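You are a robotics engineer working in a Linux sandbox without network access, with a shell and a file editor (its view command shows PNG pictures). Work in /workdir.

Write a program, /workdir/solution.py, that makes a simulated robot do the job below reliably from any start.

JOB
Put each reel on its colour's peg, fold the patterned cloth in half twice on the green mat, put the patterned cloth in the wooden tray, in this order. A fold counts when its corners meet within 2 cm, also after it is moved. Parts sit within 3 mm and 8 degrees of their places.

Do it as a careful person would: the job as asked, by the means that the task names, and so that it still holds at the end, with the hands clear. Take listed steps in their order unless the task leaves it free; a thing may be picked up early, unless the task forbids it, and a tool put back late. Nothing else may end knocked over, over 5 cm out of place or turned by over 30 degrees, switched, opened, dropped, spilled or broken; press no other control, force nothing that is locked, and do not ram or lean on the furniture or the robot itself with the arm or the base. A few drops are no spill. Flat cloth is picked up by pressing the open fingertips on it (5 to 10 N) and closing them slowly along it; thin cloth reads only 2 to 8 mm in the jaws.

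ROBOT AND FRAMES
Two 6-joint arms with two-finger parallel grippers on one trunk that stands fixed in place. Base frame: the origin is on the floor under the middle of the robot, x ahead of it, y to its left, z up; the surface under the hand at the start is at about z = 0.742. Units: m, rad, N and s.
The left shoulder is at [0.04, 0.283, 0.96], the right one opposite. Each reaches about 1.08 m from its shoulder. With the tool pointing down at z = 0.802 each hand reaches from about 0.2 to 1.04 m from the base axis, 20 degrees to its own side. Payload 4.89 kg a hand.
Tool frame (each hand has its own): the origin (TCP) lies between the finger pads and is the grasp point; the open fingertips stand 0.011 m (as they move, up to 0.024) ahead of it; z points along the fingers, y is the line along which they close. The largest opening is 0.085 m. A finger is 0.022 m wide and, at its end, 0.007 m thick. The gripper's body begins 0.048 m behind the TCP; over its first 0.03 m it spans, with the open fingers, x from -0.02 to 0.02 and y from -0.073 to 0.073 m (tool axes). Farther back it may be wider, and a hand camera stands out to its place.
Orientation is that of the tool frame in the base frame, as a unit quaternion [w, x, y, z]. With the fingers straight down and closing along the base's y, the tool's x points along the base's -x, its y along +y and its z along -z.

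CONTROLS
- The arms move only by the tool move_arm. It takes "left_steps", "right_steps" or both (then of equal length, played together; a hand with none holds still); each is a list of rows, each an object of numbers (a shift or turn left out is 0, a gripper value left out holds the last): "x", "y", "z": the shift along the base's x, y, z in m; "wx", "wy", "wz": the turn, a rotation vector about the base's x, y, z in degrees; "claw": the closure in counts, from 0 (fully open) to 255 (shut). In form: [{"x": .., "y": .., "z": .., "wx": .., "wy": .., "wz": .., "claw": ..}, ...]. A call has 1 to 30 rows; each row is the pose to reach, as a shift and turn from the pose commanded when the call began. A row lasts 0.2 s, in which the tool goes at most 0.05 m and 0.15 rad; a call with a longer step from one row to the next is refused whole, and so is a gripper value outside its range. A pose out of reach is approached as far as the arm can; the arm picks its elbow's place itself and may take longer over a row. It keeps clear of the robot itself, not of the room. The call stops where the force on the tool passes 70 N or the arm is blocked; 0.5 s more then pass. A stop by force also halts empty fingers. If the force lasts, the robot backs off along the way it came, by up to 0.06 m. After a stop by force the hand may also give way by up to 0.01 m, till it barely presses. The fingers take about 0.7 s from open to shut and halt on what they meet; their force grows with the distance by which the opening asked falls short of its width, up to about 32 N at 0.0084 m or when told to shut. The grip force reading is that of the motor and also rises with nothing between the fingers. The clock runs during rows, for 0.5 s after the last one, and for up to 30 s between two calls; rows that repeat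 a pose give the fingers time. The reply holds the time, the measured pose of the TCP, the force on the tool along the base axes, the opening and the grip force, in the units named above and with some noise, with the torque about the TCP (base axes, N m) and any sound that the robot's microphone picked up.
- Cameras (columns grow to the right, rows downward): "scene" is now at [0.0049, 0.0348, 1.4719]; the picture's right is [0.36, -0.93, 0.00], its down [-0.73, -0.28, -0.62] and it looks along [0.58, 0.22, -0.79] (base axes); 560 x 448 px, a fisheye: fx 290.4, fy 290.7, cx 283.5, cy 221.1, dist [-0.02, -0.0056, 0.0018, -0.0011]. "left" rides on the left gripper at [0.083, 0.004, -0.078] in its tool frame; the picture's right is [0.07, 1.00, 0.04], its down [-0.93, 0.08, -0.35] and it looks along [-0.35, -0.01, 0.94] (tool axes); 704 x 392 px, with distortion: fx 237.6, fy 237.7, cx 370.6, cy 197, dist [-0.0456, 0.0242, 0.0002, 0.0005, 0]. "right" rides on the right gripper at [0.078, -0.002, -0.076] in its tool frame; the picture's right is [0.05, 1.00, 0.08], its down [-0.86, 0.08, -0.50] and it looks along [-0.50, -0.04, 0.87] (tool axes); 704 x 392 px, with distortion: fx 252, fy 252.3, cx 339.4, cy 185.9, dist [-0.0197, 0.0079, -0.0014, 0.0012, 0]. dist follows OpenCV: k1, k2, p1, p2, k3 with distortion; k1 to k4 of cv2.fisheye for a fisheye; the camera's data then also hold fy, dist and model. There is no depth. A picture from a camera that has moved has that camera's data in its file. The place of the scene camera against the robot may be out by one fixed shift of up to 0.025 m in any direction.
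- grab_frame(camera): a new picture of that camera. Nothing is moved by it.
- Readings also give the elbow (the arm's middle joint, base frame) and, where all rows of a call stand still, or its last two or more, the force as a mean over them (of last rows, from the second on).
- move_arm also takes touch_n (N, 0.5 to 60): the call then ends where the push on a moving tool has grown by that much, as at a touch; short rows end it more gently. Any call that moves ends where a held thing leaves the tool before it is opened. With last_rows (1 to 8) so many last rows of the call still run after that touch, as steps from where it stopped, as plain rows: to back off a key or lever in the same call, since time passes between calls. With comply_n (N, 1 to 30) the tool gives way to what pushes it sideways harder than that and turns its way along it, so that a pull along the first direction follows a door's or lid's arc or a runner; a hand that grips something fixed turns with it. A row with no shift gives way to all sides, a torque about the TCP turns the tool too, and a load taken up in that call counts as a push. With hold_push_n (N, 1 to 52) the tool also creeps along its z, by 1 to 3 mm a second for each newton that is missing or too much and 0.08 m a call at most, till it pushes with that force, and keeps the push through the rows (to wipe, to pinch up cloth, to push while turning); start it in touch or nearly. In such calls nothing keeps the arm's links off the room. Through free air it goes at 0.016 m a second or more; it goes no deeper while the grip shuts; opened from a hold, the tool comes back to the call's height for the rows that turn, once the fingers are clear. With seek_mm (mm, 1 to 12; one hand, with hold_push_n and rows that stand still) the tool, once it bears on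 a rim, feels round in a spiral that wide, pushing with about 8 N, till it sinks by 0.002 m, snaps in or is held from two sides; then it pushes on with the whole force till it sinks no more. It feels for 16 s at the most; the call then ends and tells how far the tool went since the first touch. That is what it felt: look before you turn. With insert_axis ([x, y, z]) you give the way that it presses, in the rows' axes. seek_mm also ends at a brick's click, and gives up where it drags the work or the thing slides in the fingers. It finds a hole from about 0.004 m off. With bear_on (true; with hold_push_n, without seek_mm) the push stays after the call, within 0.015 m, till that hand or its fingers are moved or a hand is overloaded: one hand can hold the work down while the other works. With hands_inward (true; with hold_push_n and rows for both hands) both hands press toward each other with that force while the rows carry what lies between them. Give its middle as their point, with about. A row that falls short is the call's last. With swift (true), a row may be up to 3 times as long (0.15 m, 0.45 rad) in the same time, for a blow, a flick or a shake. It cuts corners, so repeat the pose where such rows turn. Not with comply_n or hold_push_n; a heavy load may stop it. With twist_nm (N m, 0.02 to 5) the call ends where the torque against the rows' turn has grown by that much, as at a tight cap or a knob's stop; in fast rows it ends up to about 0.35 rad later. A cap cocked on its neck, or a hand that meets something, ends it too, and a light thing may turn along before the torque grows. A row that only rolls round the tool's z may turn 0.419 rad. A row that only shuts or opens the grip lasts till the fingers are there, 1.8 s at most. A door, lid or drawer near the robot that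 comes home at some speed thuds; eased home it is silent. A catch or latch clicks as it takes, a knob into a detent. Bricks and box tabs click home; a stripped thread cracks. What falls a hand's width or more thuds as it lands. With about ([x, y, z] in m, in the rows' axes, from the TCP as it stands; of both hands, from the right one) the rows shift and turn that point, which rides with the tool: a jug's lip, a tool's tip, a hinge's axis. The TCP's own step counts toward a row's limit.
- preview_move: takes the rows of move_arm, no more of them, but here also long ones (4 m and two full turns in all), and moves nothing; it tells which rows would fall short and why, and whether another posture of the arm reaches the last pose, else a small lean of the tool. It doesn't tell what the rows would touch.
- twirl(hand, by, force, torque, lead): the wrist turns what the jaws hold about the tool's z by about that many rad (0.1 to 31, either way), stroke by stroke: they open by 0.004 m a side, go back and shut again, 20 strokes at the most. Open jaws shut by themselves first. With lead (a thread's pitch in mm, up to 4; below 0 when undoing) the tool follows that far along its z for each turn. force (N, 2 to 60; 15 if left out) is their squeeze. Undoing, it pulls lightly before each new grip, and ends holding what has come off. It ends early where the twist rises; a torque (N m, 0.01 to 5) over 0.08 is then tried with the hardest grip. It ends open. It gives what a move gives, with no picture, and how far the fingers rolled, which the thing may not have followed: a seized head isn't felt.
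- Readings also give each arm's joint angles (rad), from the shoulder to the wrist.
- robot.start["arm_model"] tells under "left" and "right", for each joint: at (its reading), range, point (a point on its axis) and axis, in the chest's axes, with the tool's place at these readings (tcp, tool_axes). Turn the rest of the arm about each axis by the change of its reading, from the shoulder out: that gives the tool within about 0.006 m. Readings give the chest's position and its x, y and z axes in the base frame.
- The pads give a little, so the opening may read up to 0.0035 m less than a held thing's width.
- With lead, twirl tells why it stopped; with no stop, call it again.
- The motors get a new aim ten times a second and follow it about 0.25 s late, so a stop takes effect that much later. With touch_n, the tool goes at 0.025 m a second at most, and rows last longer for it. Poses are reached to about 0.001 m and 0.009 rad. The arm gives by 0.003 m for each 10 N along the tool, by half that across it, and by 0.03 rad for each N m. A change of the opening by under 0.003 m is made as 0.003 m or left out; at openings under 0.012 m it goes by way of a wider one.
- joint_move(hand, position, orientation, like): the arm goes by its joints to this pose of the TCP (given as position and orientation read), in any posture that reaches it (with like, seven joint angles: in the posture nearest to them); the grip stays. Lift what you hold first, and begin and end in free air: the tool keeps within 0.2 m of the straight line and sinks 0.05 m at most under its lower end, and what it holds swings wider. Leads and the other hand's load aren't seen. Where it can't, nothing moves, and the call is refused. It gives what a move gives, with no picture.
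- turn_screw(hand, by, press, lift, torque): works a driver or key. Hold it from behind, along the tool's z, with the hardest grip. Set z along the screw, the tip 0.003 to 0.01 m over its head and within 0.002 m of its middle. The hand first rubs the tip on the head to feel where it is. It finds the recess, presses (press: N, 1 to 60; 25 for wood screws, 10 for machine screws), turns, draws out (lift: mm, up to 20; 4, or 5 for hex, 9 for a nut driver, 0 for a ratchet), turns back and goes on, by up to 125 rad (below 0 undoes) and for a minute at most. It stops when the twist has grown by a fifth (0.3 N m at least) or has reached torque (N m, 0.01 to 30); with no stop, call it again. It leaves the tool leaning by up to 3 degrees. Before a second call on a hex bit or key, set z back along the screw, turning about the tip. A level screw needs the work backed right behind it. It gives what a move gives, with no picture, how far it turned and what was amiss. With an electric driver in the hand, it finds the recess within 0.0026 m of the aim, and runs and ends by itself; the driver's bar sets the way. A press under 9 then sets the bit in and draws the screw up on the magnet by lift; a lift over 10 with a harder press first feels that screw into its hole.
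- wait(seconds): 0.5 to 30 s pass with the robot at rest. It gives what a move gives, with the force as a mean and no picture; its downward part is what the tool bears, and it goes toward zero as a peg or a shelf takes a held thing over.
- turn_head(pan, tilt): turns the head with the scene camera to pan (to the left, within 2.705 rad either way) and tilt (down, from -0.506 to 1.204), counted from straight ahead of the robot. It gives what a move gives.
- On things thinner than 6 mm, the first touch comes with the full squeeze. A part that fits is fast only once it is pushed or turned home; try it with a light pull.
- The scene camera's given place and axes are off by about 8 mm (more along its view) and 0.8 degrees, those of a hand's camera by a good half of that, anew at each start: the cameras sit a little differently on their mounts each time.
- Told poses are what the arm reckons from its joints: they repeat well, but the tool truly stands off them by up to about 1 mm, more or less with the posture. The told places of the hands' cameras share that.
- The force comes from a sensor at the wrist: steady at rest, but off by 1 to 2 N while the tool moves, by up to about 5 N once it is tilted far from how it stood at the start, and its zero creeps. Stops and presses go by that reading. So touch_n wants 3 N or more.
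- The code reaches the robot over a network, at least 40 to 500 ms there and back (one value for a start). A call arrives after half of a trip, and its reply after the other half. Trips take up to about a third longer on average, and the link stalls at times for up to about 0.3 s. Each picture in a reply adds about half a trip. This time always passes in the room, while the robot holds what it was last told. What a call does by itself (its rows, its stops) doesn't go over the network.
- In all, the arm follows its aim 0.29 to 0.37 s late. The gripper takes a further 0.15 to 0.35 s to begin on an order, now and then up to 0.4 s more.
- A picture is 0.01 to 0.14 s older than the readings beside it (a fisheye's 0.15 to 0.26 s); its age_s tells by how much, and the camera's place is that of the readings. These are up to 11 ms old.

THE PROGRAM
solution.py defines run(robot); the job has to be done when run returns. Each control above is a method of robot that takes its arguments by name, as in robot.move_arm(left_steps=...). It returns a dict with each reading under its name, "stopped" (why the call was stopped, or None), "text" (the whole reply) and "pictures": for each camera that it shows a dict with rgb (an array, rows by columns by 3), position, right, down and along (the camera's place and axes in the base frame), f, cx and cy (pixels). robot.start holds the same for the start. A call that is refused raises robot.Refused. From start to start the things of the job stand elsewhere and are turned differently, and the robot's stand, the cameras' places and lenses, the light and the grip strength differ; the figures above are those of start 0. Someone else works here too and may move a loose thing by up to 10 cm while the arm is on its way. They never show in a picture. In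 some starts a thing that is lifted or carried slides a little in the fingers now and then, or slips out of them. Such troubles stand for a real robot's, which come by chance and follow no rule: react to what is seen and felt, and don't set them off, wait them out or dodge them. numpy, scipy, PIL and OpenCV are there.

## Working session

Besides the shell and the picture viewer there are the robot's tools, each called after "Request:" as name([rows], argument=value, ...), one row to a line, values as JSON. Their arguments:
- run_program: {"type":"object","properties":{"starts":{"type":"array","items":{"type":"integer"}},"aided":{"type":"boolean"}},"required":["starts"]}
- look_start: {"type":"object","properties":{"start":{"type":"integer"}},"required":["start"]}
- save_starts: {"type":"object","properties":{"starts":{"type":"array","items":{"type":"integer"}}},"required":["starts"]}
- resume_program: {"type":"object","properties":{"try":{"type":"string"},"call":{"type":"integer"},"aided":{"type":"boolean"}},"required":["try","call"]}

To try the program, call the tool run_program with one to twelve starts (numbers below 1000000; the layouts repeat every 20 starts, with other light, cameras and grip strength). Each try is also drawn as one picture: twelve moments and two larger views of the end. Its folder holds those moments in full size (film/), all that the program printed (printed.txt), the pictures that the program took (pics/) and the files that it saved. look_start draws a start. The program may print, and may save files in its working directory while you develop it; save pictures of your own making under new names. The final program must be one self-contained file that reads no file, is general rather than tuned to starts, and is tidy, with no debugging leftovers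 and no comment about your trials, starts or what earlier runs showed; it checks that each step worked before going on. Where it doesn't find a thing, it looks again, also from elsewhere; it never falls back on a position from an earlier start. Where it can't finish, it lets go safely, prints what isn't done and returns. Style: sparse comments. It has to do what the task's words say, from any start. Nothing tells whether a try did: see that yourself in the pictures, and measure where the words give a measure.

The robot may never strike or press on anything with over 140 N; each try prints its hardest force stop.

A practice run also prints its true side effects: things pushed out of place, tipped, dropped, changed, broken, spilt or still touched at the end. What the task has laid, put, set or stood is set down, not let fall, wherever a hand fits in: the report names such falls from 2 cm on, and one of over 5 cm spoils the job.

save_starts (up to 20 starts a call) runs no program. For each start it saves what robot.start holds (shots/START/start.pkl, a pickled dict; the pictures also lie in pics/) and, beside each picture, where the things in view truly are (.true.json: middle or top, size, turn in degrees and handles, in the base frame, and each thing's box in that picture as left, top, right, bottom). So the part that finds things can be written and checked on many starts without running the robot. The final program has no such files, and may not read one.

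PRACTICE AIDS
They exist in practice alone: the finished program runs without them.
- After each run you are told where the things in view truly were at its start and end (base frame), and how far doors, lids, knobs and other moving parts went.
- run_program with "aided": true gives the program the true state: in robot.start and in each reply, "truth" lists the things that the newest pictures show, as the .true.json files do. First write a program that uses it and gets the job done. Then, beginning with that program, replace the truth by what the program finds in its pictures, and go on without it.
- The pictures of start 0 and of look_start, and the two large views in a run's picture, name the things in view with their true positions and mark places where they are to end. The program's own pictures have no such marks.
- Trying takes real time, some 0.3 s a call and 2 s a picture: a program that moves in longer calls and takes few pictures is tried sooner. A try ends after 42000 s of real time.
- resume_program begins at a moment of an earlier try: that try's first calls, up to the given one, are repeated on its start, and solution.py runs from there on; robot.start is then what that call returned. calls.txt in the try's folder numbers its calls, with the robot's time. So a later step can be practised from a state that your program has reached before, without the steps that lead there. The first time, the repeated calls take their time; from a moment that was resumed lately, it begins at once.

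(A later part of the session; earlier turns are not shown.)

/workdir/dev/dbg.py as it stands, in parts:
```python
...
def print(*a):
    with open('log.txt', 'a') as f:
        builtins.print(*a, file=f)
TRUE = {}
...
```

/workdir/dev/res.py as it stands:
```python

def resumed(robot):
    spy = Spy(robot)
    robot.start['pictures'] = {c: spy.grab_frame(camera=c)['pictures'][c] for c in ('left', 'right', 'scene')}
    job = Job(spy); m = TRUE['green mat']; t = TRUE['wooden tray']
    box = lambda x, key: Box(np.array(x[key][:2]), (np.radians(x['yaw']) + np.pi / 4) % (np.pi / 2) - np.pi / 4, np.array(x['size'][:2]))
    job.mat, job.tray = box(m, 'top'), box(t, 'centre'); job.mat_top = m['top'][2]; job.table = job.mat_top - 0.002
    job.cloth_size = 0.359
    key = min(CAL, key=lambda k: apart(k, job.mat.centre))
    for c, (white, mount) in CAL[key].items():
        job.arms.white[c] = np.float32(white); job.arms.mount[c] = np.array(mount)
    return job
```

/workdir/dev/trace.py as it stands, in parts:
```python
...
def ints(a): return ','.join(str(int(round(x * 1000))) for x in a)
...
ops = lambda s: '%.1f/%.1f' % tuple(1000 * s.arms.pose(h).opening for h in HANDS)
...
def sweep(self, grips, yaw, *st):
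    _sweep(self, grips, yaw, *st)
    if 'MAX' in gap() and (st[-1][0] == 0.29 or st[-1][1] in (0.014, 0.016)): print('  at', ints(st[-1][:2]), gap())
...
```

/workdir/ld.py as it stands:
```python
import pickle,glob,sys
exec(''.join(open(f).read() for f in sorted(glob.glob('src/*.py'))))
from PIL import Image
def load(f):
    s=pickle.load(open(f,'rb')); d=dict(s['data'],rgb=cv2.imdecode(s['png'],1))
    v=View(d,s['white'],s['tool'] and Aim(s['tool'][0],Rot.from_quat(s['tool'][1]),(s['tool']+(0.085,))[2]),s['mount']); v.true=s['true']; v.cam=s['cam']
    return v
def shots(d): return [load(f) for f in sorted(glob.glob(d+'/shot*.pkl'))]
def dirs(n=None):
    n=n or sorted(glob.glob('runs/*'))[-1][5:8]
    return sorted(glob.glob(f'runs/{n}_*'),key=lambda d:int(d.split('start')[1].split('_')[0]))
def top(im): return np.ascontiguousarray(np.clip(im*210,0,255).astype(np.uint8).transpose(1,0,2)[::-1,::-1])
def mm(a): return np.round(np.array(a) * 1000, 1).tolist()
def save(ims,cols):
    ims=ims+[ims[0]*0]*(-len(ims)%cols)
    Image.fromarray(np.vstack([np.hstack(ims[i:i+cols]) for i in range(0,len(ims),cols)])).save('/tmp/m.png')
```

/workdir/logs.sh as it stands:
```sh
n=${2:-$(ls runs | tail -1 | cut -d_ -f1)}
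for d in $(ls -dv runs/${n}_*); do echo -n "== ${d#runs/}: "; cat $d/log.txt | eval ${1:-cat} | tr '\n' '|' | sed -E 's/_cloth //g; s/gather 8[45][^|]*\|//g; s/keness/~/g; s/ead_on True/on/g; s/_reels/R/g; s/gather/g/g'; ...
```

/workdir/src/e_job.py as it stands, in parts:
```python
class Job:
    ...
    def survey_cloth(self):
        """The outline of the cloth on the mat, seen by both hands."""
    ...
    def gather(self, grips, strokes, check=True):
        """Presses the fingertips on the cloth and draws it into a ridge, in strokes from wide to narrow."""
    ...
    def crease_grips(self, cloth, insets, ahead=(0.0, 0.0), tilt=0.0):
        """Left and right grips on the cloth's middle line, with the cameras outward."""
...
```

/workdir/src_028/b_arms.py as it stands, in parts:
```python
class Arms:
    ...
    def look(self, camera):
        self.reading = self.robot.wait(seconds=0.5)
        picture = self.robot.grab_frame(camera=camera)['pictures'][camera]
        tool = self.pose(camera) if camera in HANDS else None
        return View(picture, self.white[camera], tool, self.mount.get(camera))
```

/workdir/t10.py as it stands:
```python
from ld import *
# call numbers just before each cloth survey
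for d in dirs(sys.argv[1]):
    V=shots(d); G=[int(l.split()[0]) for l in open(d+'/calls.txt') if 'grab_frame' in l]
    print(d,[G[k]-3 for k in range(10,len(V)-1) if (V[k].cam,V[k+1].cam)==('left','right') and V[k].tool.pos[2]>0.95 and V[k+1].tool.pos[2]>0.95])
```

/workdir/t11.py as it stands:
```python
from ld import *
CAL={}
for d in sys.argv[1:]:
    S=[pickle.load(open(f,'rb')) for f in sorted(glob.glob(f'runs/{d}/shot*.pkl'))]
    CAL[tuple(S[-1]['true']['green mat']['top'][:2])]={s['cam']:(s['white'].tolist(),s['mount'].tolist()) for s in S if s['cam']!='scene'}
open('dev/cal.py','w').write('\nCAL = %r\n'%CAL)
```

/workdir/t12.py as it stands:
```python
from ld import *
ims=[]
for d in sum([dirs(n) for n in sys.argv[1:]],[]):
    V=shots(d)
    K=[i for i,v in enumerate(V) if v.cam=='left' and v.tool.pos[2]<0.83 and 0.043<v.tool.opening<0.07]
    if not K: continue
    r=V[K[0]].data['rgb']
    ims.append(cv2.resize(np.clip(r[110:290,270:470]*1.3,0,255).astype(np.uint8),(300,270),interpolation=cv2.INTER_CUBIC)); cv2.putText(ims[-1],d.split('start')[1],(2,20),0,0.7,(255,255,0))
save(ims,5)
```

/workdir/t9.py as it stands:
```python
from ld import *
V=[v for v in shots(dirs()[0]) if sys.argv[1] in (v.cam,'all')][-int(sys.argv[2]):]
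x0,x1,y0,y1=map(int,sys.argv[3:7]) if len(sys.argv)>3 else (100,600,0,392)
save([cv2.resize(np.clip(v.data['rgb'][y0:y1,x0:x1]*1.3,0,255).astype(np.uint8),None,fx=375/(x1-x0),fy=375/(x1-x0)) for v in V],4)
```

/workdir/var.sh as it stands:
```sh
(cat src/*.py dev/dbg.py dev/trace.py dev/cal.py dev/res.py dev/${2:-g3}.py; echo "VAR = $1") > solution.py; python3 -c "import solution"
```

Request:
run_program(starts=[1016,1103,1106,1109,1114,1117,1100,1104,1107,1113,1115,1118], aided=true)

```text
start 1016: the program ran to its end; ended at 443 s after 237 calls; force stops 0; side effects: none; picture: runs/045_start1016/film.png
truly, at the start (base frame, m): blue thread reel middle [0.678, -0.112, 0.76], turned -13.0 degrees; yellow thread reel middle [0.694, -0.024, 0.76], turned -53.0 degrees; red thread reel middle [0.661, -0.283, 0.76], turned 4.0 degrees; patterned cloth middle [0.76, 0.255, 0.741], its own corners [[0.955, 0.092, 0.741], [0.925, 0.448, 0.741], [0.566, 0.419, 0.741], [0.596, 0.061, 0.741]], 100% lying open; green mat top [0.762, 0.237, 0.741], turned 95.0 degrees; order tray top [0.858, -0.146, 0.744], turned -81.0 degrees; reel holder middle [0.606, -0.164, 0.76], turned -70.0 degrees; wooden tray middle [0.858, -0.146, 0.754], turned -81.0 degrees
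truly, at the end (base frame, m): blue thread reel middle [0.586, -0.107, 0.773], turned -42.0 degrees; yellow thread reel middle [0.607, -0.164, 0.773], turned -84.0 degrees; red thread reel middle [0.627, -0.22, 0.773], turned -20.0 degrees; patterned cloth middle [0.879, -0.154, 0.749], its own corners [[0.76, -0.111, 0.744], [0.786, -0.096, 0.744], [0.849, -0.03, 0.744], [0.845, -0.042, 0.746]], 26% lying open; green mat top [0.762, 0.237, 0.741], turned 95.0 degrees; order tray top [0.858, -0.146, 0.744], turned -81.0 degrees; wooden tray middle [0.858, -0.146, 0.754], turned -81.0 degrees; teal t-shirt middle [0.709, 0.698, 0.764], its own corners (two of the hem, then the upper outer ends) [[0.727, 0.692, 0.74], [0.688, 0.747, 0.74], [0.663, 0.781, 0.744], [0.781, 0.631, 0.739]], the middle of its top edge [0.698, 0.812, 0.74], 24% lying open; spray bottle middle [0.911, 0.675, 0.873], turned 131.0 degrees; reel holder middle [0.606, -0.164, 0.76], turned -70.0 degrees

start 1103: the program ran to its end; ended at 561 s after 268 calls; force stops 0; side effects: none; picture: runs/045_start1103/film.png
truly, at the start (base frame, m): blue thread reel middle [0.664, -0.271, 0.755], turned 95.0 degrees; yellow thread reel middle [0.63, -0.125, 0.755], turned -1.0 degrees; red thread reel middle [0.651, -0.188, 0.755], turned 104.0 degrees; patterned cloth middle [0.785, 0.15, 0.736], its own corners [[0.971, -0.022, 0.735], [0.96, 0.334, 0.735], [0.6, 0.324, 0.735], [0.612, -0.036, 0.735]], 100% lying open; green mat top [0.765, 0.145, 0.735], turned 92.0 degrees; order tray top [0.861, -0.249, 0.738], turned -99.0 degrees; reel holder middle [0.59, -0.267, 0.755], turned -78.0 degrees; wooden tray middle [0.861, -0.249, 0.748], turned -99.0 degrees
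truly, at the end (base frame, m): blue thread reel middle [0.578, -0.207, 0.768], turned -153.0 degrees; yellow thread reel middle [0.59, -0.268, 0.768], turned -43.0 degrees; red thread reel middle [0.603, -0.328, 0.768], turned 98.0 degrees; patterned cloth middle [0.722, 0.115, 0.744], its own corners [[0.788, 0.216, 0.735], [0.786, 0.217, 0.735], [0.838, 0.13, 0.735], [0.826, 0.15, 0.74]], 25% lying open; green mat top [0.765, 0.145, 0.735], turned 92.0 degrees; order tray top [0.861, -0.249, 0.738], turned -99.0 degrees; wooden tray middle [0.861, -0.249, 0.748], turned -99.0 degrees; glue bottle middle [1.026, 0.523, 0.82], turned -136.0 degrees; teal t-shirt middle [0.734, 0.608, 0.759], its own corners (two of the hem, then the upper outer ends) [[0.752, 0.601, 0.734], [0.715, 0.658, 0.734], [0.692, 0.693, 0.738], [0.803, 0.538, 0.734]], the middle of its top edge [0.728, 0.723, 0.734], 24% lying open; reel holder middle [0.59, -0.267, 0.755], turned -78.0 degrees

start 1106: the program ran to its end; ended at 437 s after 222 calls; force stops 0; side effects: none; picture: runs/045_start1106/film.png
truly, at the start (base frame, m): blue thread reel middle [0.616, -0.16, 0.754], turned -153.0 degrees; yellow thread reel middle [0.634, -0.303, 0.754], turned 115.0 degrees; red thread reel middle [0.616, -0.356, 0.754], turned -1.0 degrees; patterned cloth middle [0.767, 0.149, 0.736], its own corners [[0.966, -0.007, 0.735], [0.925, 0.347, 0.735], [0.568, 0.307, 0.735], [0.609, -0.05, 0.735]], 100% lying open; green mat top [0.742, 0.143, 0.735], turned 90.0 degrees; order tray top [0.817, -0.251, 0.738], turned -95.0 degrees; reel holder middle [0.554, -0.249, 0.754], turned -89.0 degrees
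truly, at the end (base frame, m): blue thread reel middle [0.553, -0.193, 0.765], turned 153.0 degrees; yellow thread reel middle [0.553, -0.25, 0.765], turned 62.0 degrees; red thread reel middle [0.555, -0.307, 0.765], turned -91.0 degrees; patterned cloth middle [0.825, -0.261, 0.741], its own corners [[0.756, -0.162, 0.739], [0.772, -0.157, 0.738], [0.774, -0.154, 0.738], [0.769, -0.16, 0.739]], 23% lying open; green mat top [0.742, 0.143, 0.735], turned 90.0 degrees; order tray top [0.817, -0.251, 0.738], turned -95.0 degrees; wooden tray middle [0.817, -0.251, 0.747], turned -95.0 degrees; teal t-shirt middle [0.727, 0.607, 0.759], its own corners (two of the hem, then the upper outer ends) [[0.745, 0.599, 0.734], [0.71, 0.657, 0.734], [0.688, 0.693, 0.738], [0.793, 0.534, 0.734]], the middle of its top edge [0.726, 0.722, 0.734], 24% lying open; glue bottle middle [1.129, -0.275, 0.82], turned 172.0 degrees; reel holder middle [0.554, -0.25, 0.754], turned -89.0 degrees

start 1109: the program ran to its end; ended at 447 s after 255 calls; force stops 0; side effects: none; picture: runs/045_start1109/film.png
truly, at the start (base frame, m): blue thread reel middle [0.597, -0.213, 0.763], turned 74.0 degrees; yellow thread reel middle [0.635, -0.397, 0.763], turned -141.0 degrees; red thread reel middle [0.712, -0.254, 0.763], turned -41.0 degrees; patterned cloth middle [0.827, 0.021, 0.744], its own corners [[0.997, -0.167, 0.744], [1.018, 0.188, 0.744], [0.658, 0.211, 0.744], [0.637, -0.148, 0.744]], 100% lying open; green mat top [0.81, 0.024, 0.743], turned 84.0 degrees; order tray top [0.869, -0.354, 0.746], turned -91.0 degrees; reel holder middle [0.571, -0.346, 0.763], turned -95.0 degrees
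truly, at the end (base frame, m): blue thread reel middle [0.576, -0.285, 0.776], turned 109.0 degrees; yellow thread reel middle [0.571, -0.345, 0.776], turned -93.0 degrees; red thread reel middle [0.567, -0.405, 0.776], turned 7.0 degrees; patterned cloth middle [0.866, -0.348, 0.749], its own corners [[0.782, -0.263, 0.748], [0.783, -0.268, 0.746], [0.782, -0.263, 0.747], [0.783, -0.266, 0.747]], 23% lying open; green mat top [0.81, 0.024, 0.743], turned 84.0 degrees; order tray top [0.869, -0.354, 0.746], turned -91.0 degrees; glue bottle middle [0.647, 0.447, 0.829], turned -63.0 degrees; wooden tray middle [0.869, -0.354, 0.756], turned -91.0 degrees; teal t-shirt middle [0.847, 0.487, 0.767], its own corners (two of the hem, then the upper outer ends) [[0.864, 0.477, 0.743], [0.836, 0.539, 0.743], [0.818, 0.577, 0.747], [0.905, 0.407, 0.742]], the middle of its top edge [0.858, 0.601, 0.743], 24% lying open; spray bottle middle [1.042, 0.405, 0.876], turned -172.0 degrees

start 1114: the program ran to its end; ended at 456 s after 220 calls; force stops 0; side effects: none; picture: runs/045_start1114/film.png
truly, at the start (base frame, m): blue thread reel middle [0.665, -0.45, 0.759], turned 54.0 degrees; yellow thread reel middle [0.75, -0.246, 0.759], turned -2.0 degrees; red thread reel middle [0.747, -0.363, 0.759], turned -70.0 degrees; patterned cloth middle [0.871, 0.029, 0.739], its own corners [[1.057, -0.144, 0.739], [1.046, 0.213, 0.739], [0.686, 0.203, 0.739], [0.697, -0.157, 0.739]], 100% lying open; green mat top [0.845, 0.058, 0.738], turned 88.0 degrees; order tray top [0.964, -0.324, 0.741], turned -82.0 degrees; reel holder middle [0.648, -0.324, 0.759], turned -87.0 degrees
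truly, at the end (base frame, m): blue thread reel middle [0.645, -0.263, 0.771], turned 42.0 degrees; yellow thread reel middle [0.649, -0.325, 0.771], turned -53.0 degrees; red thread reel middle [0.652, -0.386, 0.771], turned -118.0 degrees; patterned cloth middle [0.97, -0.331, 0.743], its own corners [[0.891, -0.247, 0.743], [0.894, -0.246, 0.741], [0.888, -0.241, 0.741], [0.885, -0.253, 0.742]], 22% lying open; green mat top [0.845, 0.058, 0.738], turned 88.0 degrees; order tray top [0.964, -0.324, 0.741], turned -82.0 degrees; glue bottle middle [0.653, 0.46, 0.824], turned -117.0 degrees; wooden tray middle [0.964, -0.324, 0.75], turned -82.0 degrees; teal t-shirt middle [0.845, 0.522, 0.762], its own corners (two of the hem, then the upper outer ends) [[0.862, 0.514, 0.737], [0.829, 0.573, 0.738], [0.809, 0.61, 0.742], [0.909, 0.447, 0.737]], the middle of its top edge [0.847, 0.637, 0.738], 24% lying open; spray bottle middle [1.039, 0.449, 0.871], turned -45.0 degrees; reel holder middle [0.648, -0.324, 0.759], turned -87.0 degrees

start 1117: the program ran to its end; ended at 377 s after 220 calls; force stops 0; side effects: none; picture: runs/045_start1117/film.png
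truly, at the start (base frame, m): blue thread reel middle [0.603, -0.427, 0.767], turned 121.0 degrees; yellow thread reel middle [0.624, -0.197, 0.767], turned 152.0 degrees; red thread reel middle [0.618, -0.261, 0.767], turned -97.0 degrees; patterned cloth middle [0.734, 0.106, 0.748], its own corners [[0.929, -0.057, 0.748], [0.899, 0.299, 0.748], [0.54, 0.27, 0.748], [0.57, -0.088, 0.748]], 100% lying open; green mat top [0.724, 0.081, 0.747], turned 90.0 degrees; order tray top [0.812, -0.317, 0.75], turned -94.0 degrees; reel holder middle [0.519, -0.311, 0.767], turned -96.0 degrees; wooden tray middle [0.812, -0.317, 0.76], turned -94.0 degrees
truly, at the end (base frame, m): blue thread reel middle [0.526, -0.252, 0.78], turned 169.0 degrees; yellow thread reel middle [0.52, -0.311, 0.78], turned -160.0 degrees; red thread reel middle [0.512, -0.371, 0.78], turned -91.0 degrees; patterned cloth middle [0.816, -0.322, 0.753], its own corners [[0.747, -0.229, 0.752], [0.751, -0.226, 0.75], [0.748, -0.224, 0.751], [0.753, -0.224, 0.751]], 22% lying open; green mat top [0.724, 0.081, 0.747], turned 90.0 degrees; order tray top [0.812, -0.317, 0.75], turned -94.0 degrees; wooden tray middle [0.812, -0.317, 0.76], turned -94.0 degrees; teal t-shirt middle [0.711, 0.545, 0.771], its own corners (two of the hem, then the upper outer ends) [[0.729, 0.538, 0.747], [0.695, 0.596, 0.747], [0.673, 0.632, 0.751], [0.777, 0.473, 0.746]], the middle of its top edge [0.71, 0.66, 0.747], 24% lying open; reel holder middle [0.519, -0.311, 0.767], turned -96.0 degrees

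start 1100: the program ran to its end; ended at 441 s after 237 calls; force stops 0; side effects: none; picture: runs/045_start1100/film.png
truly, at the start (base frame, m): blue thread reel middle [0.511, -0.238, 0.764], turned 43.0 degrees; yellow thread reel middle [0.513, -0.086, 0.764], turned -180.0 degrees; red thread reel middle [0.533, -0.286, 0.764], turned -100.0 degrees; patterned cloth middle [0.649, 0.188, 0.745], its own corners [[0.844, 0.025, 0.744], [0.814, 0.38, 0.744], [0.455, 0.352, 0.744], [0.485, -0.006, 0.744]], 100% lying open; green mat top [0.665, 0.164, 0.744], turned 87.0 degrees; order tray top [0.73, -0.232, 0.748], turned -92.0 degrees; wooden tray middle [0.73, -0.232, 0.758], turned -92.0 degrees; reel holder middle [0.453, -0.223, 0.764], turned -96.0 degrees
truly, at the end (base frame, m): blue thread reel middle [0.458, -0.163, 0.776], turned 89.0 degrees; yellow thread reel middle [0.453, -0.223, 0.776], turned 127.0 degrees; red thread reel middle [0.446, -0.282, 0.776], turned -17.0 degrees; patterned cloth middle [0.738, -0.24, 0.751], its own corners [[0.664, -0.148, 0.748], [0.673, -0.149, 0.748], [0.694, -0.128, 0.748], [0.692, -0.131, 0.748]], 24% lying open; green mat top [0.665, 0.164, 0.744], turned 87.0 degrees; order tray top [0.73, -0.232, 0.748], turned -92.0 degrees; wooden tray middle [0.73, -0.232, 0.758], turned -92.0 degrees; teal t-shirt middle [0.673, 0.628, 0.768], its own corners (two of the hem, then the upper outer ends) [[0.69, 0.619, 0.743], [0.659, 0.679, 0.744], [0.639, 0.716, 0.748], [0.736, 0.552, 0.743]], the middle of its top edge [0.678, 0.743, 0.744], 24% lying open; reel holder middle [0.453, -0.223, 0.764], turned -96.0 degrees

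start 1104: the program ran to its end; ended at 406 s after 220 calls; force stops 0; side effects: none; picture: runs/045_start1104/film.png
truly, at the start (base frame, m): blue thread reel middle [0.48, -0.326, 0.756], turned -170.0 degrees; yellow thread reel middle [0.597, -0.225, 0.756], turned 92.0 degrees; red thread reel middle [0.514, -0.054, 0.756], turned -139.0 degrees; patterned cloth middle [0.686, 0.193, 0.739], its own corners [[0.883, 0.033, 0.738], [0.849, 0.388, 0.738], [0.49, 0.355, 0.738], [0.524, -0.003, 0.738]], 100% lying open; green mat top [0.709, 0.191, 0.738], turned 87.0 degrees; order tray top [0.77, -0.222, 0.741], turned -100.0 degrees; reel holder middle [0.485, -0.194, 0.756], turned -87.0 degrees; wooden tray middle [0.77, -0.222, 0.752], turned -100.0 degrees
truly, at the end (base frame, m): blue thread reel middle [0.483, -0.14, 0.767], turned 130.0 degrees; yellow thread reel middle [0.485, -0.193, 0.767], turned 152.0 degrees; red thread reel middle [0.488, -0.249, 0.767], turned 167.0 degrees; patterned cloth middle [0.776, -0.224, 0.745], its own corners [[0.719, -0.119, 0.743], [0.73, -0.121, 0.742], [0.732, -0.114, 0.742], [0.714, -0.125, 0.742]], 23% lying open; green mat top [0.709, 0.191, 0.738], turned 87.0 degrees; order tray top [0.77, -0.222, 0.741], turned -100.0 degrees; wooden tray middle [0.77, -0.222, 0.752], turned -100.0 degrees; teal t-shirt middle [0.72, 0.655, 0.762], its own corners (two of the hem, then the upper outer ends) [[0.737, 0.647, 0.737], [0.706, 0.707, 0.737], [0.686, 0.744, 0.741], [0.782, 0.579, 0.737]], the middle of its top edge [0.725, 0.77, 0.737], 24% lying open; spray bottle middle [0.951, 0.601, 0.871], turned 45.0 degrees; reel holder middle [0.485, -0.194, 0.756], turned -87.0 degrees

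start 1107: the program ran to its end; ended at 505 s after 220 calls; force stops 0; side effects: none; picture: runs/045_start1107/film.png
truly, at the start (base frame, m): blue thread reel middle [0.631, -0.308, 0.76], turned 126.0 degrees; yellow thread reel middle [0.63, -0.049, 0.76], turned 78.0 degrees; red thread reel middle [0.637, -0.209, 0.76], turned -101.0 degrees; patterned cloth middle [0.782, 0.22, 0.741], its own corners [[0.969, 0.049, 0.741], [0.956, 0.405, 0.741], [0.596, 0.393, 0.741], [0.61, 0.034, 0.741]], 100% lying open; green mat top [0.759, 0.205, 0.74], turned 90.0 degrees; order tray top [0.805, -0.187, 0.743], turned -86.0 degrees; reel holder middle [0.56, -0.179, 0.76], turned -80.0 degrees; wooden tray middle [0.805, -0.187, 0.753], turned -86.0 degrees
truly, at the end (base frame, m): blue thread reel middle [0.552, -0.12, 0.772], turned 83.0 degrees; yellow thread reel middle [0.562, -0.178, 0.772], turned 36.0 degrees; red thread reel middle [0.572, -0.237, 0.772], turned -149.0 degrees; patterned cloth middle [0.819, -0.194, 0.747], its own corners [[0.745, -0.098, 0.746], [0.752, -0.098, 0.743], [0.756, -0.094, 0.744], [0.758, -0.102, 0.744]], 22% lying open; green mat top [0.759, 0.205, 0.74], turned 90.0 degrees; order tray top [0.805, -0.187, 0.743], turned -86.0 degrees; wooden tray middle [0.805, -0.187, 0.753], turned -86.0 degrees; teal t-shirt middle [0.749, 0.669, 0.764], its own corners (two of the hem, then the upper outer ends) [[0.766, 0.661, 0.74], [0.733, 0.719, 0.74], [0.711, 0.756, 0.744], [0.815, 0.596, 0.739]], the middle of its top edge [0.749, 0.784, 0.74], 24% lying open; spray bottle middle [1.122, -0.194, 0.873], turned -164.0 degrees; reel holder middle [0.562, -0.178, 0.76], turned -80.0 degrees

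start 1113: the program ran to its end; ended at 424 s after 237 calls; force stops 0; side effects: none; picture: runs/045_start1113/film.png
truly, at the start (base frame, m): blue thread reel middle [0.512, -0.167, 0.76], turned 139.0 degrees; yellow thread reel middle [0.515, -0.294, 0.76], turned -11.0 degrees; red thread reel middle [0.486, -0.4, 0.76], turned 39.0 degrees; patterned cloth middle [0.703, 0.082, 0.742], its own corners [[0.893, -0.086, 0.742], [0.874, 0.269, 0.742], [0.515, 0.252, 0.742], [0.533, -0.107, 0.742]], 100% lying open; green mat top [0.683, 0.089, 0.742], turned 85.0 degrees; order tray top [0.69, -0.302, 0.745], turned -97.0 degrees; wooden tray middle [0.69, -0.302, 0.754], turned -97.0 degrees; reel holder middle [0.45, -0.286, 0.76], turned -101.0 degrees
truly, at the end (base frame, m): blue thread reel middle [0.462, -0.23, 0.772], turned -171.0 degrees; yellow thread reel middle [0.45, -0.286, 0.772], turned 29.0 degrees; red thread reel middle [0.438, -0.342, 0.772], turned 80.0 degrees; patterned cloth middle [0.69, -0.309, 0.747], its own corners [[0.624, -0.213, 0.746], [0.631, -0.208, 0.745], [0.623, -0.21, 0.745], [0.63, -0.213, 0.746]], 22% lying open; green mat top [0.683, 0.089, 0.742], turned 85.0 degrees; order tray top [0.69, -0.302, 0.745], turned -97.0 degrees; wooden tray middle [0.69, -0.302, 0.754], turned -97.0 degrees; teal t-shirt middle [0.714, 0.552, 0.765], its own corners (two of the hem, then the upper outer ends) [[0.731, 0.542, 0.741], [0.702, 0.604, 0.741], [0.684, 0.642, 0.745], [0.773, 0.473, 0.74]], the middle of its top edge [0.724, 0.666, 0.741], 24% lying open; spray bottle middle [1.009, -0.379, 0.874], turned -51.0 degrees; reel holder middle [0.45, -0.286, 0.76], turned -101.0 degrees

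start 1115: the program ran to its end; ended at 431 s after 232 calls; force stops 0; side effects: none; picture: runs/045_start1115/film.png
truly, at the start (base frame, m): blue thread reel middle [0.622, -0.242, 0.767], turned 71.0 degrees; yellow thread reel middle [0.612, -0.454, 0.767], turned -54.0 degrees; red thread reel middle [0.575, -0.333, 0.767], turned 160.0 degrees; patterned cloth middle [0.718, 0.052, 0.748], its own corners [[0.901, -0.124, 0.748], [0.896, 0.232, 0.748], [0.536, 0.23, 0.748], [0.541, -0.13, 0.748]], 100% lying open; green mat top [0.69, 0.032, 0.747], turned 86.0 degrees; order tray top [0.8, -0.365, 0.751], turned -108.0 degrees; reel holder middle [0.468, -0.339, 0.767], turned -106.0 degrees; wooden tray middle [0.8, -0.365, 0.761], turned -108.0 degrees
truly, at the end (base frame, m): blue thread reel middle [0.486, -0.28, 0.78], turned 107.0 degrees; yellow thread reel middle [0.469, -0.339, 0.78], turned -18.0 degrees; red thread reel middle [0.451, -0.396, 0.78], turned -164.0 degrees; patterned cloth middle [0.806, -0.374, 0.754], its own corners [[0.766, -0.263, 0.752], [0.773, -0.264, 0.751], [0.772, -0.26, 0.751], [0.765, -0.264, 0.752]], 24% lying open; green mat top [0.69, 0.032, 0.747], turned 86.0 degrees; order tray top [0.8, -0.365, 0.751], turned -108.0 degrees; wooden tray middle [0.8, -0.365, 0.761], turned -108.0 degrees; teal t-shirt middle [0.709, 0.496, 0.771], its own corners (two of the hem, then the upper outer ends) [[0.726, 0.487, 0.747], [0.696, 0.548, 0.747], [0.676, 0.585, 0.751], [0.77, 0.419, 0.746]], the middle of its top edge [0.716, 0.611, 0.747], 24% lying open

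start 1118: the program ran to its end; ended at 319 s after 177 calls; force stops 0; side effects: none; picture: runs/045_start1118/film.png
truly, at the start (base frame, m): blue thread reel middle [0.624, -0.299, 0.762], turned 177.0 degrees; yellow thread reel middle [0.695, -0.226, 0.762], turned 150.0 degrees; red thread reel middle [0.646, -0.027, 0.762], turned -31.0 degrees; patterned cloth middle [0.823, 0.25, 0.743], its own corners [[1.006, 0.075, 0.743], [1.0, 0.431, 0.743], [0.64, 0.426, 0.743], [0.647, 0.066, 0.743]], 100% lying open; green mat top [0.82, 0.226, 0.743], turned 91.0 degrees; order tray top [0.895, -0.16, 0.746], turned -78.0 degrees; reel holder middle [0.631, -0.169, 0.762], turned -88.0 degrees; wooden tray middle [0.895, -0.16, 0.756], turned -78.0 degrees
truly, at the end (base frame, m): blue thread reel middle [0.63, -0.11, 0.774], turned -159.0 degrees; yellow thread reel middle [0.631, -0.169, 0.774], turned 96.0 degrees; red thread reel middle [0.634, -0.228, 0.774], turned -79.0 degrees; patterned cloth middle [0.791, 0.126, 0.746], its own corners [[0.956, 0.211, 0.743], [0.625, 0.207, 0.743], [0.628, 0.205, 0.743], [0.958, 0.2, 0.743]], 46% lying open; green mat top [0.82, 0.226, 0.743], turned 91.0 degrees; order tray top [0.895, -0.16, 0.746], turned -78.0 degrees; wooden tray middle [0.895, -0.16, 0.756], turned -78.0 degrees; reel holder middle [0.631, -0.169, 0.762], turned -88.0 degrees; glue bottle middle [0.981, 0.641, 0.828], turned 102.0 degrees; teal t-shirt middle [0.798, 0.69, 0.766], its own corners (two of the hem, then the upper outer ends) [[0.815, 0.682, 0.742], [0.78, 0.74, 0.742], [0.758, 0.776, 0.746], [0.865, 0.618, 0.741]], the middle of its top edge [0.794, 0.804, 0.742], 24% lying open
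```

```bash
cd /workdir; bash logs.sh "grep -vE 'keness 0.[89]|flat|ead_on True|_reels'"
```

```text
== 045_start1016: g 1.6/2.0|362,180,354,174 0.97 f1 5,2 0,1|175,360,173,352 0.97 f1 -2,5 -1,0|170,292,179,302 0.96 f1 -2,7 1,-1|g 2.0/1.6|215,162,173,197 0.94 [-10,29 42,-58 52,-66] MAX 113 top 35|177,216,202,176 0.89 [-33,-11 62,38 69,48] MAX 117 top 33|urn_up 85.3/1.6|END [-26,-15 59,54 63,66] MAX 120 top 37|
== 045_start1100: g 1.5/1.5|362,178,355,177 0.97 f1 1,-3 8,-3|174,359,177,356 0.97 f1 4,0 4,7|174,297,176,293 0.97 f1 3,2 4,6|g 2.0/2.4|176,189,177,163 0.95 [3,4 18,-18 21,-19] MAX 29 top 25|158,185,187,179 0.94 [-4,2 16,18 18,22] MAX 29 top 25|urn_up 85.2/1.5|END [-9,1 19,18 21,21] MAX 36 top 27|
== 045_start1103:    STOP 102.3 stopped in row 3 (right hand): the held thing left the tool; the commanded pose is now the measured one|g 1.4/2.2|361,177,356,178 0.97 f1 7,1 4,0|176,354,173,359 0.98 f1 -1,8 0,4|176,282,167,315 0.97 f1 -1,10 -3,1|g 2.2/2.5|178,198,173,183 0.88 [2,-1 40,-67 52,-87] MAX 101 top 33|Not done: second fold, cloth in the tray (the second fold is not even).|let_go |END [2,-1 40,-67 52,-87] MAX 101 top 33|
== 045_start1104: g 2.1/1.5|363,180,356,173 0.97 f1 -2,-3 2,-3|174,361,180,355 0.97 f1 3,-3 4,2|175,284,180,307 0.95 f1 3,-2 5,0|g 2.1/2.1|193,175,172,152 0.94 [-1,13 -8,16 8,-2] MAX 24 top 16|149,191,171,175 0.95 [-13,-1 -17,-7 2,7] MAX 23 top 16|urn_up 85.2/1.5|END [-11,2 -16,-4 2,7] MAX 21 top 19|
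== 045_start1106: t 0,0,28 [0.2, 0.2, 0.2]|t 0,0,27 [-0.5, -0.6, -0.4]|g 2.0/1.7|361,180,359,178 0.98 f1 6,1 2,1|176,358,179,357 0.97 f1 0,6 0,2|176,289,177,307 0.97 f1 0,6 1,1|g 2.5/2.5|190,171,176,156 0.96 [-6,12 -1,1 4,-2] MAX 17 top 19|154,187,172,177 0.95 [-13,-5 -2,-1 1,4] MAX 16 top 19|urn_up 85.1/1.7|END [-16,-5 -3,-3 2,3] MAX 19 top 23|
== 045_start1107: g 2.0/1.5|360,180,356,179 0.97 f1 10,1 6,0|176,357,174,360 0.97 f1 0,11 1,5|175,286,173,310 0.97 f1 -1,12 1,4|g 2.4/2.4|185,179,173,151 0.95 [-6,9 -4,-7 4,-4] MAX 16 top 24|144,182,174,177 0.95 [-9,-7 6,-4 3,4] MAX 16 top 22|urn_up 84.7/1.5|END [-7,0 6,-4 4,4] MAX 13 top 29|
== 045_start1109: g 2.0/1.5|361,179,358,175 0.98 f1 1,0 -1,0|175,357,182,359 0.97 f1 0,1 1,-2|174,292,181,285 0.97 f1 0,2 1,-1|g 2.4/2.0|179,163,178,169 0.96 [5,0 3,-2 5,-2] MAX 5 top 15|167,175,161,182 0.96 [-1,5 1,4 1,6] MAX 6 top 16|urn_up 85.3/0.0|let_go |164,177,162,181 0.95 [-1,5 1,4 1,5] MAX 5 top 15|scoop 85.3/1.5|END [-1,5 0,2 -1,5] MAX 5 top 16|
== 045_start1113:    STOP 148.1 stopped in row 4 (right hand): the held thing left the tool; the commanded pose is now the measured one|g 1.8/1.8|364,177,353,174 0.98 f1 6,4 -7,3|178,359,182,355 0.97 f1 -3,6 -5,-6|177,301,181,295 0.96 f1 -3,7 -3,-7|g 2.1/2.1|182,160,175,154 0.95 [-8,11 -3,3 -2,7] MAX 13 top 13|154,179,165,177 0.95 [-12,-8 -4,-3 -8,-2] MAX 14 top 12|urn_up 85.1/1.8|END [-7,-5 -1,-5 -8,-2] MAX 8 top 18|
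== 045_start1114: g 1.4/1.4|362,180,353,173 0.97 f1 -4,-2 -4,-1|175,359,179,354 0.97 f1 1,-5 2,-5|176,296,174,300 0.96 f1 3,-4 3,-4|g 2.5/2.2|170,174,178,150 0.95 [0,4 -4,8 5,6] MAX 9 top 13|148,172,172,179 0.95 [-4,0 -7,-5 -7,4] MAX 9 top 12|urn_up 85.3/1.4|END [-3,-1 -9,-7 -6,5] MAX 12 top 15|
== 045_start1115: g 1.6/1.6|361,177,356,175 0.98 f1 -4,-3 0,-3|177,362,180,354 0.97 f1 3,-4 3,0|178,303,173,280 0.97 f1 3,-4 7,2|g 2.4/1.9|182,165,176,168 0.95 [1,7 1,7 6,0] MAX 8 top 23|161,182,164,175 0.95 [-8,2 -8,1 1,5] MAX 9 top 23|urn_up 85.2/1.9|END [-7,1 -8,0 -1,4] MAX 8 top 24|
== 045_start1117: g 1.5/2.0|361,179,354,176 0.98 f1 0,1 -3,0|177,357,182,354 0.98 f1 -1,0 0,-3|176,298,177,280 0.98 f1 1,0 0,-3|g 2.4/2.4|176,158,182,168 0.95 [-4,5 2,-1 1,4] MAX 8 top 17|167,174,155,179 0.96 [-4,-5 2,2 -3,1] MAX 9 top 17|urn_up 85.2/2.0|END [-4,-3 2,2 -3,2] MAX 7 top 25|
== 045_start1118: g 1.5/1.5|360,180,352,177 0.98 f1 10,2 2,2|179,360,171,354 0.97 f1 -2,10 -2,2|   REACH ['right hand out of reach, approached as far as the arm can: row 3 (row 3: joint 3 at its end (1 is at the shoulder); short by 0.018 m and 0.0 rad)'] [-0.091, 0.654, 0.0, 0.963, 1.616, 1.578, -1.66] [0.513, 1.426, 0.0, 0.021, 1.447, 1.578, -1.051]|Not done: second fold, cloth in the tray (a pose is out of reach).|let_go |END f1 -2,11 -3,2|
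```

```bash
cd /workdir && sed -i 's/r\[110:290,270:470\]/r[120:270,290:450]/; s/(300,270)/(384,360)/; s/save(ims,5)/save(ims,4)/' t12.py && python3 t12.py 045
```

```text
(no output)
```

View /tmp/m.png

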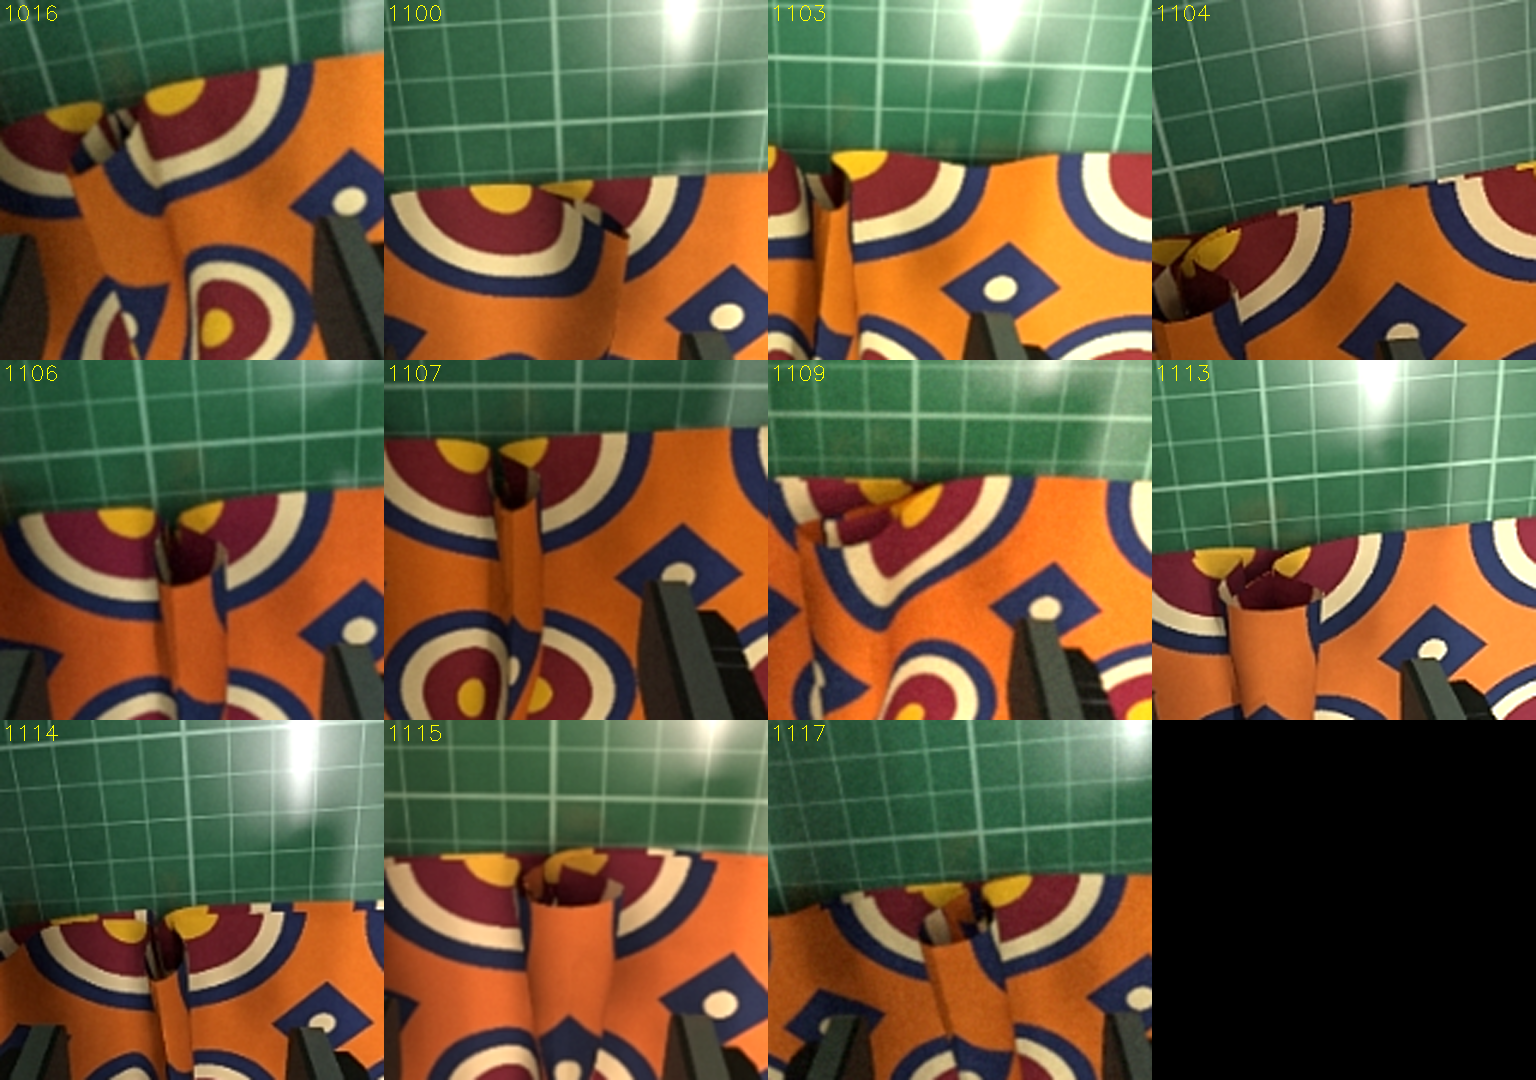

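```bash
cd /workdir && python3 t10.py 045 | grep -E "1016|1103|1100|1104"; python3 t11.py 045_start1016 045_start1103 045_start1100 045_start1104; cat > dev/g5.py <<'E'

def run(robot):
    job = resumed(robot); arms = job.arms
    ridged = job.survey_cloth()
    grips = job.crease_grips(ridged, VAR[0], (0.0005, 0.003), 4)
    job.gather(grips, VAR[1]); yaw = ridged.yaw
    def see(tag):
        arms.look('left'); C = np.array(TRUE['patterned cloth']['own_corners']); print(tag, ops(job), [ints(C[k] - C[1]) for k in (0, 3, 2)], round(arms.reading['left_gripper_force']))
    see('g')
    for st in ((0, 0.025, 0, 3), (0, 0.07, 5, 2), (0, 0.12, 10, 2), (0, 0.175, 15, 2), (0, 0.175, 15, 10), (0.15, 0.175, 35, 8)):
        job.sweep(grips, yaw, st); see(st[1])
E
bash var.sh "(0.025, 0.028), [(0.05, 0)]" g5
```

```text
runs/045_start1016 [135, 154, 166, 184, 200, 212]
runs/045_start1100 [135, 154, 166, 184, 200, 212]
runs/045_start1103 [197, 216, 228, 246, 262]
runs/045_start1104 [118, 137, 149, 167, 183, 195]
```

Request:
resume_program(try="045_start1103", call=246, aided=true)

```text
start 1103: the program ran to its end; ended at 561 s after 34 calls; force stops 0; side effects: wax print is still touched; picture: runs/046_start1103/film.png
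truly, at the start (base frame, m): blue thread reel middle [0.664, -0.271, 0.755], turned 95.0 degrees; yellow thread reel middle [0.63, -0.125, 0.755], turned -1.0 degrees; red thread reel middle [0.651, -0.188, 0.755], turned 104.0 degrees; patterned cloth middle [0.785, 0.15, 0.736], its own corners [[0.971, -0.022, 0.735], [0.96, 0.334, 0.735], [0.6, 0.324, 0.735], [0.612, -0.036, 0.735]], 100% lying open; green mat top [0.765, 0.145, 0.735], turned 92.0 degrees; order tray top [0.861, -0.249, 0.738], turned -99.0 degrees; reel holder middle [0.59, -0.267, 0.755], turned -78.0 degrees; wooden tray middle [0.861, -0.249, 0.748], turned -99.0 degrees
truly, at the end (base frame, m): patterned cloth middle [0.906, 0.119, 0.85], its own corners [[0.924, 0.221, 0.787], [0.9, 0.216, 0.78], [0.879, 0.143, 0.735], [0.941, 0.139, 0.738]], 10% lying open; green mat top [0.765, 0.145, 0.735], turned 92.0 degrees; glue bottle middle [1.026, 0.523, 0.82], turned -136.0 degrees; wooden tray middle [0.861, -0.249, 0.748], turned -99.0 degrees
```

```bash
cd /workdir; bash logs.sh; python3 t9.py left 7 220 520 110 350
```

```text
== 046_start1103: 177,280,169,315 0.97 f1 -1,10 -3,1|~ 0.94|g 2.2/2.5|g 2.2/2.5 ['246,8,-1', '248,-2,-1', '-2,-1,-1'] 16|0.025 2.2/2.5 ['241,8,0', '245,-5,0', '-1,-2,0'] 16|0.07 2.2/2.5 ['184,10,0', '195,-17,0', '0,-2,0'] 16|0.12 2.2/2.5 ['79,7,1', '112,-36,0', '-2,-10,0'] 16|0.175 2.2/2.5 ['23,8,6', '38,-71,-41', '-16,-60,-44'] 16|0.175 2.2/2.5 ['23,7,6', '38,-72,-41', '-15,-61,-44'] 16|0.175 2.2/2.5 ['24,5,7', '42,-77,-41', '-21,-73,-45'] 16|
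```

View /tmp/m.png

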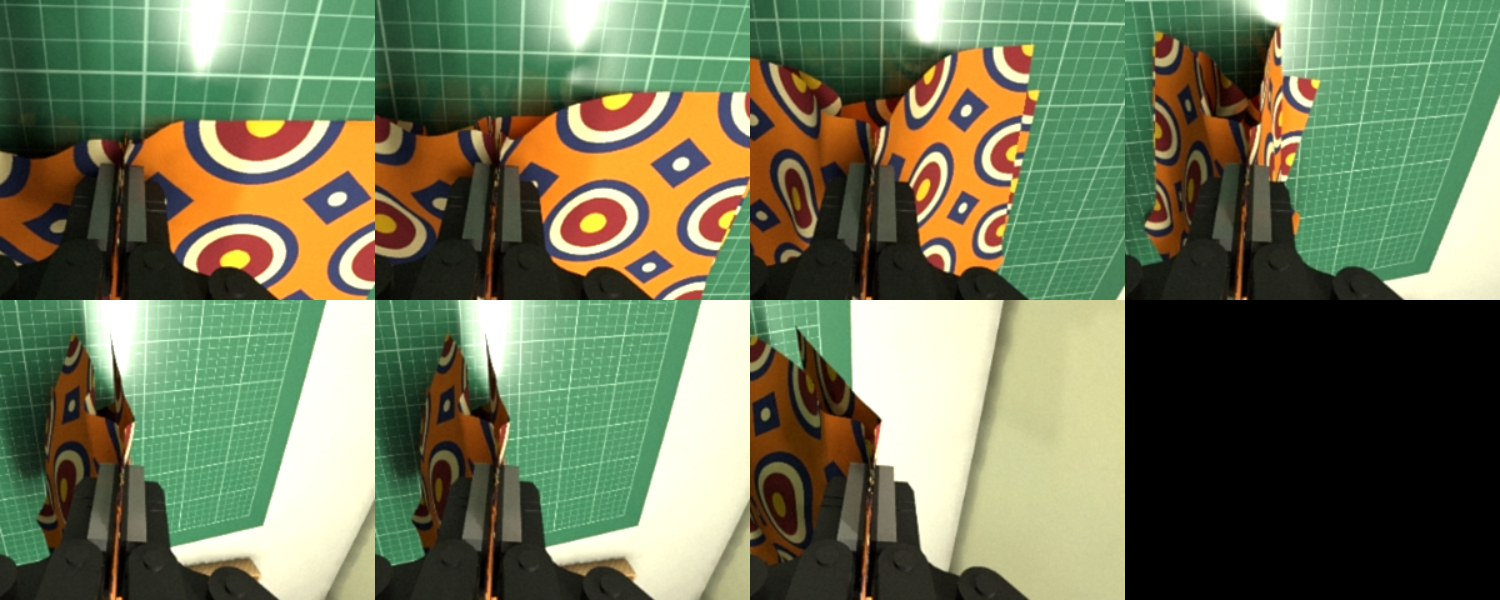

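```bash
cd /workdir && sed -i 's/for st in ((0, 0.025, 0, 3).*/for st in ((0, 0.07, 5, 5), (0, 0.175, 15, 4), (0.15, 0.175, 35, 8)):/' dev/g5.py; bash var.sh "(0.035, 0.028), [(0.05, 0)]" g5
```

```text
(no output)
```

Request:
resume_program(try="045_start1103", call=246, aided=true)

```text
start 1103: the program ran to its end; ended at 555 s after 25 calls; force stops 0; side effects: wax print is still touched; picture: runs/047_start1103/film.png
truly, at the start (base frame, m): blue thread reel middle [0.664, -0.271, 0.755], turned 95.0 degrees; yellow thread reel middle [0.63, -0.125, 0.755], turned -1.0 degrees; red thread reel middle [0.651, -0.188, 0.755], turned 104.0 degrees; patterned cloth middle [0.785, 0.15, 0.736], its own corners [[0.971, -0.022, 0.735], [0.96, 0.334, 0.735], [0.6, 0.324, 0.735], [0.612, -0.036, 0.735]], 100% lying open; green mat top [0.765, 0.145, 0.735], turned 92.0 degrees; order tray top [0.861, -0.249, 0.738], turned -99.0 degrees; reel holder middle [0.59, -0.267, 0.755], turned -78.0 degrees; wooden tray middle [0.861, -0.249, 0.748], turned -99.0 degrees
truly, at the end (base frame, m): patterned cloth middle [0.906, 0.125, 0.855], its own corners [[0.93, 0.227, 0.797], [0.884, 0.218, 0.78], [0.904, 0.2, 0.764], [0.912, 0.136, 0.735]], 10% lying open; green mat top [0.765, 0.145, 0.735], turned 92.0 degrees; wooden tray middle [0.861, -0.249, 0.748], turned -99.0 degrees; glue bottle middle [1.026, 0.523, 0.82], turned -136.0 degrees
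```

```bash
cd /workdir; bash logs.sh;  bash var.sh "(0.025, 0.028), [(0.065, 0)]" g5
```

```text
== 047_start1103: 176,281,168,314 0.97 f1 -1,10 -3,1|~ 0.95|g 2.2/2.2|g 2.2/2.2 ['243,8,0', '243,-2,-1', '1,0,0'] 16|0.07 2.2/2.2 ['179,14,-1', '186,-10,-1', '1,0,-1'] 16|0.175 2.2/2.2 ['44,9,11', '21,-75,-45', '10,-14,-15'] 15|0.175 2.2/2.2 ['46,9,17', '28,-82,-45', '19,-19,-16'] 16|
```

Request:
resume_program(try="045_start1103", call=246, aided=true)

```text
start 1103: the program ran to its end; ended at 555 s after 25 calls; force stops 0; side effects: wax print is still touched; picture: runs/048_start1103/film.png
truly, at the start (base frame, m): blue thread reel middle [0.664, -0.271, 0.755], turned 95.0 degrees; yellow thread reel middle [0.63, -0.125, 0.755], turned -1.0 degrees; red thread reel middle [0.651, -0.188, 0.755], turned 104.0 degrees; patterned cloth middle [0.785, 0.15, 0.736], its own corners [[0.971, -0.022, 0.735], [0.96, 0.334, 0.735], [0.6, 0.324, 0.735], [0.612, -0.036, 0.735]], 100% lying open; green mat top [0.765, 0.145, 0.735], turned 92.0 degrees; order tray top [0.861, -0.249, 0.738], turned -99.0 degrees; reel holder middle [0.59, -0.267, 0.755], turned -78.0 degrees; wooden tray middle [0.861, -0.249, 0.748], turned -99.0 degrees
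truly, at the end (base frame, m): patterned cloth middle [0.906, 0.121, 0.855], its own corners [[0.913, 0.226, 0.803], [0.894, 0.225, 0.793], [0.879, 0.144, 0.738], [0.944, 0.141, 0.743]], 10% lying open; green mat top [0.765, 0.145, 0.735], turned 92.0 degrees; glue bottle middle [1.026, 0.523, 0.82], turned -136.0 degrees; wooden tray middle [0.861, -0.249, 0.748], turned -99.0 degrees
```

```bash
cd /workdir; bash logs.sh
```

```text
== 048_start1103: 176,281,168,314 0.97 f1 -1,10 -3,1|~ 0.94|g 2.2/2.5|g 2.2/2.5 ['221,0,0', '222,-8,0', '9,2,0'] 9|0.07 2.2/2.5 ['164,5,-1', '181,-29,-1', '3,-2,-1'] 9|0.175 2.2/2.5 ['25,2,10', '49,-81,-50', '-9,-56,-45'] 8|0.175 2.2/2.5 ['20,1,10', '49,-84,-50', '-14,-80,-54'] 9|
```

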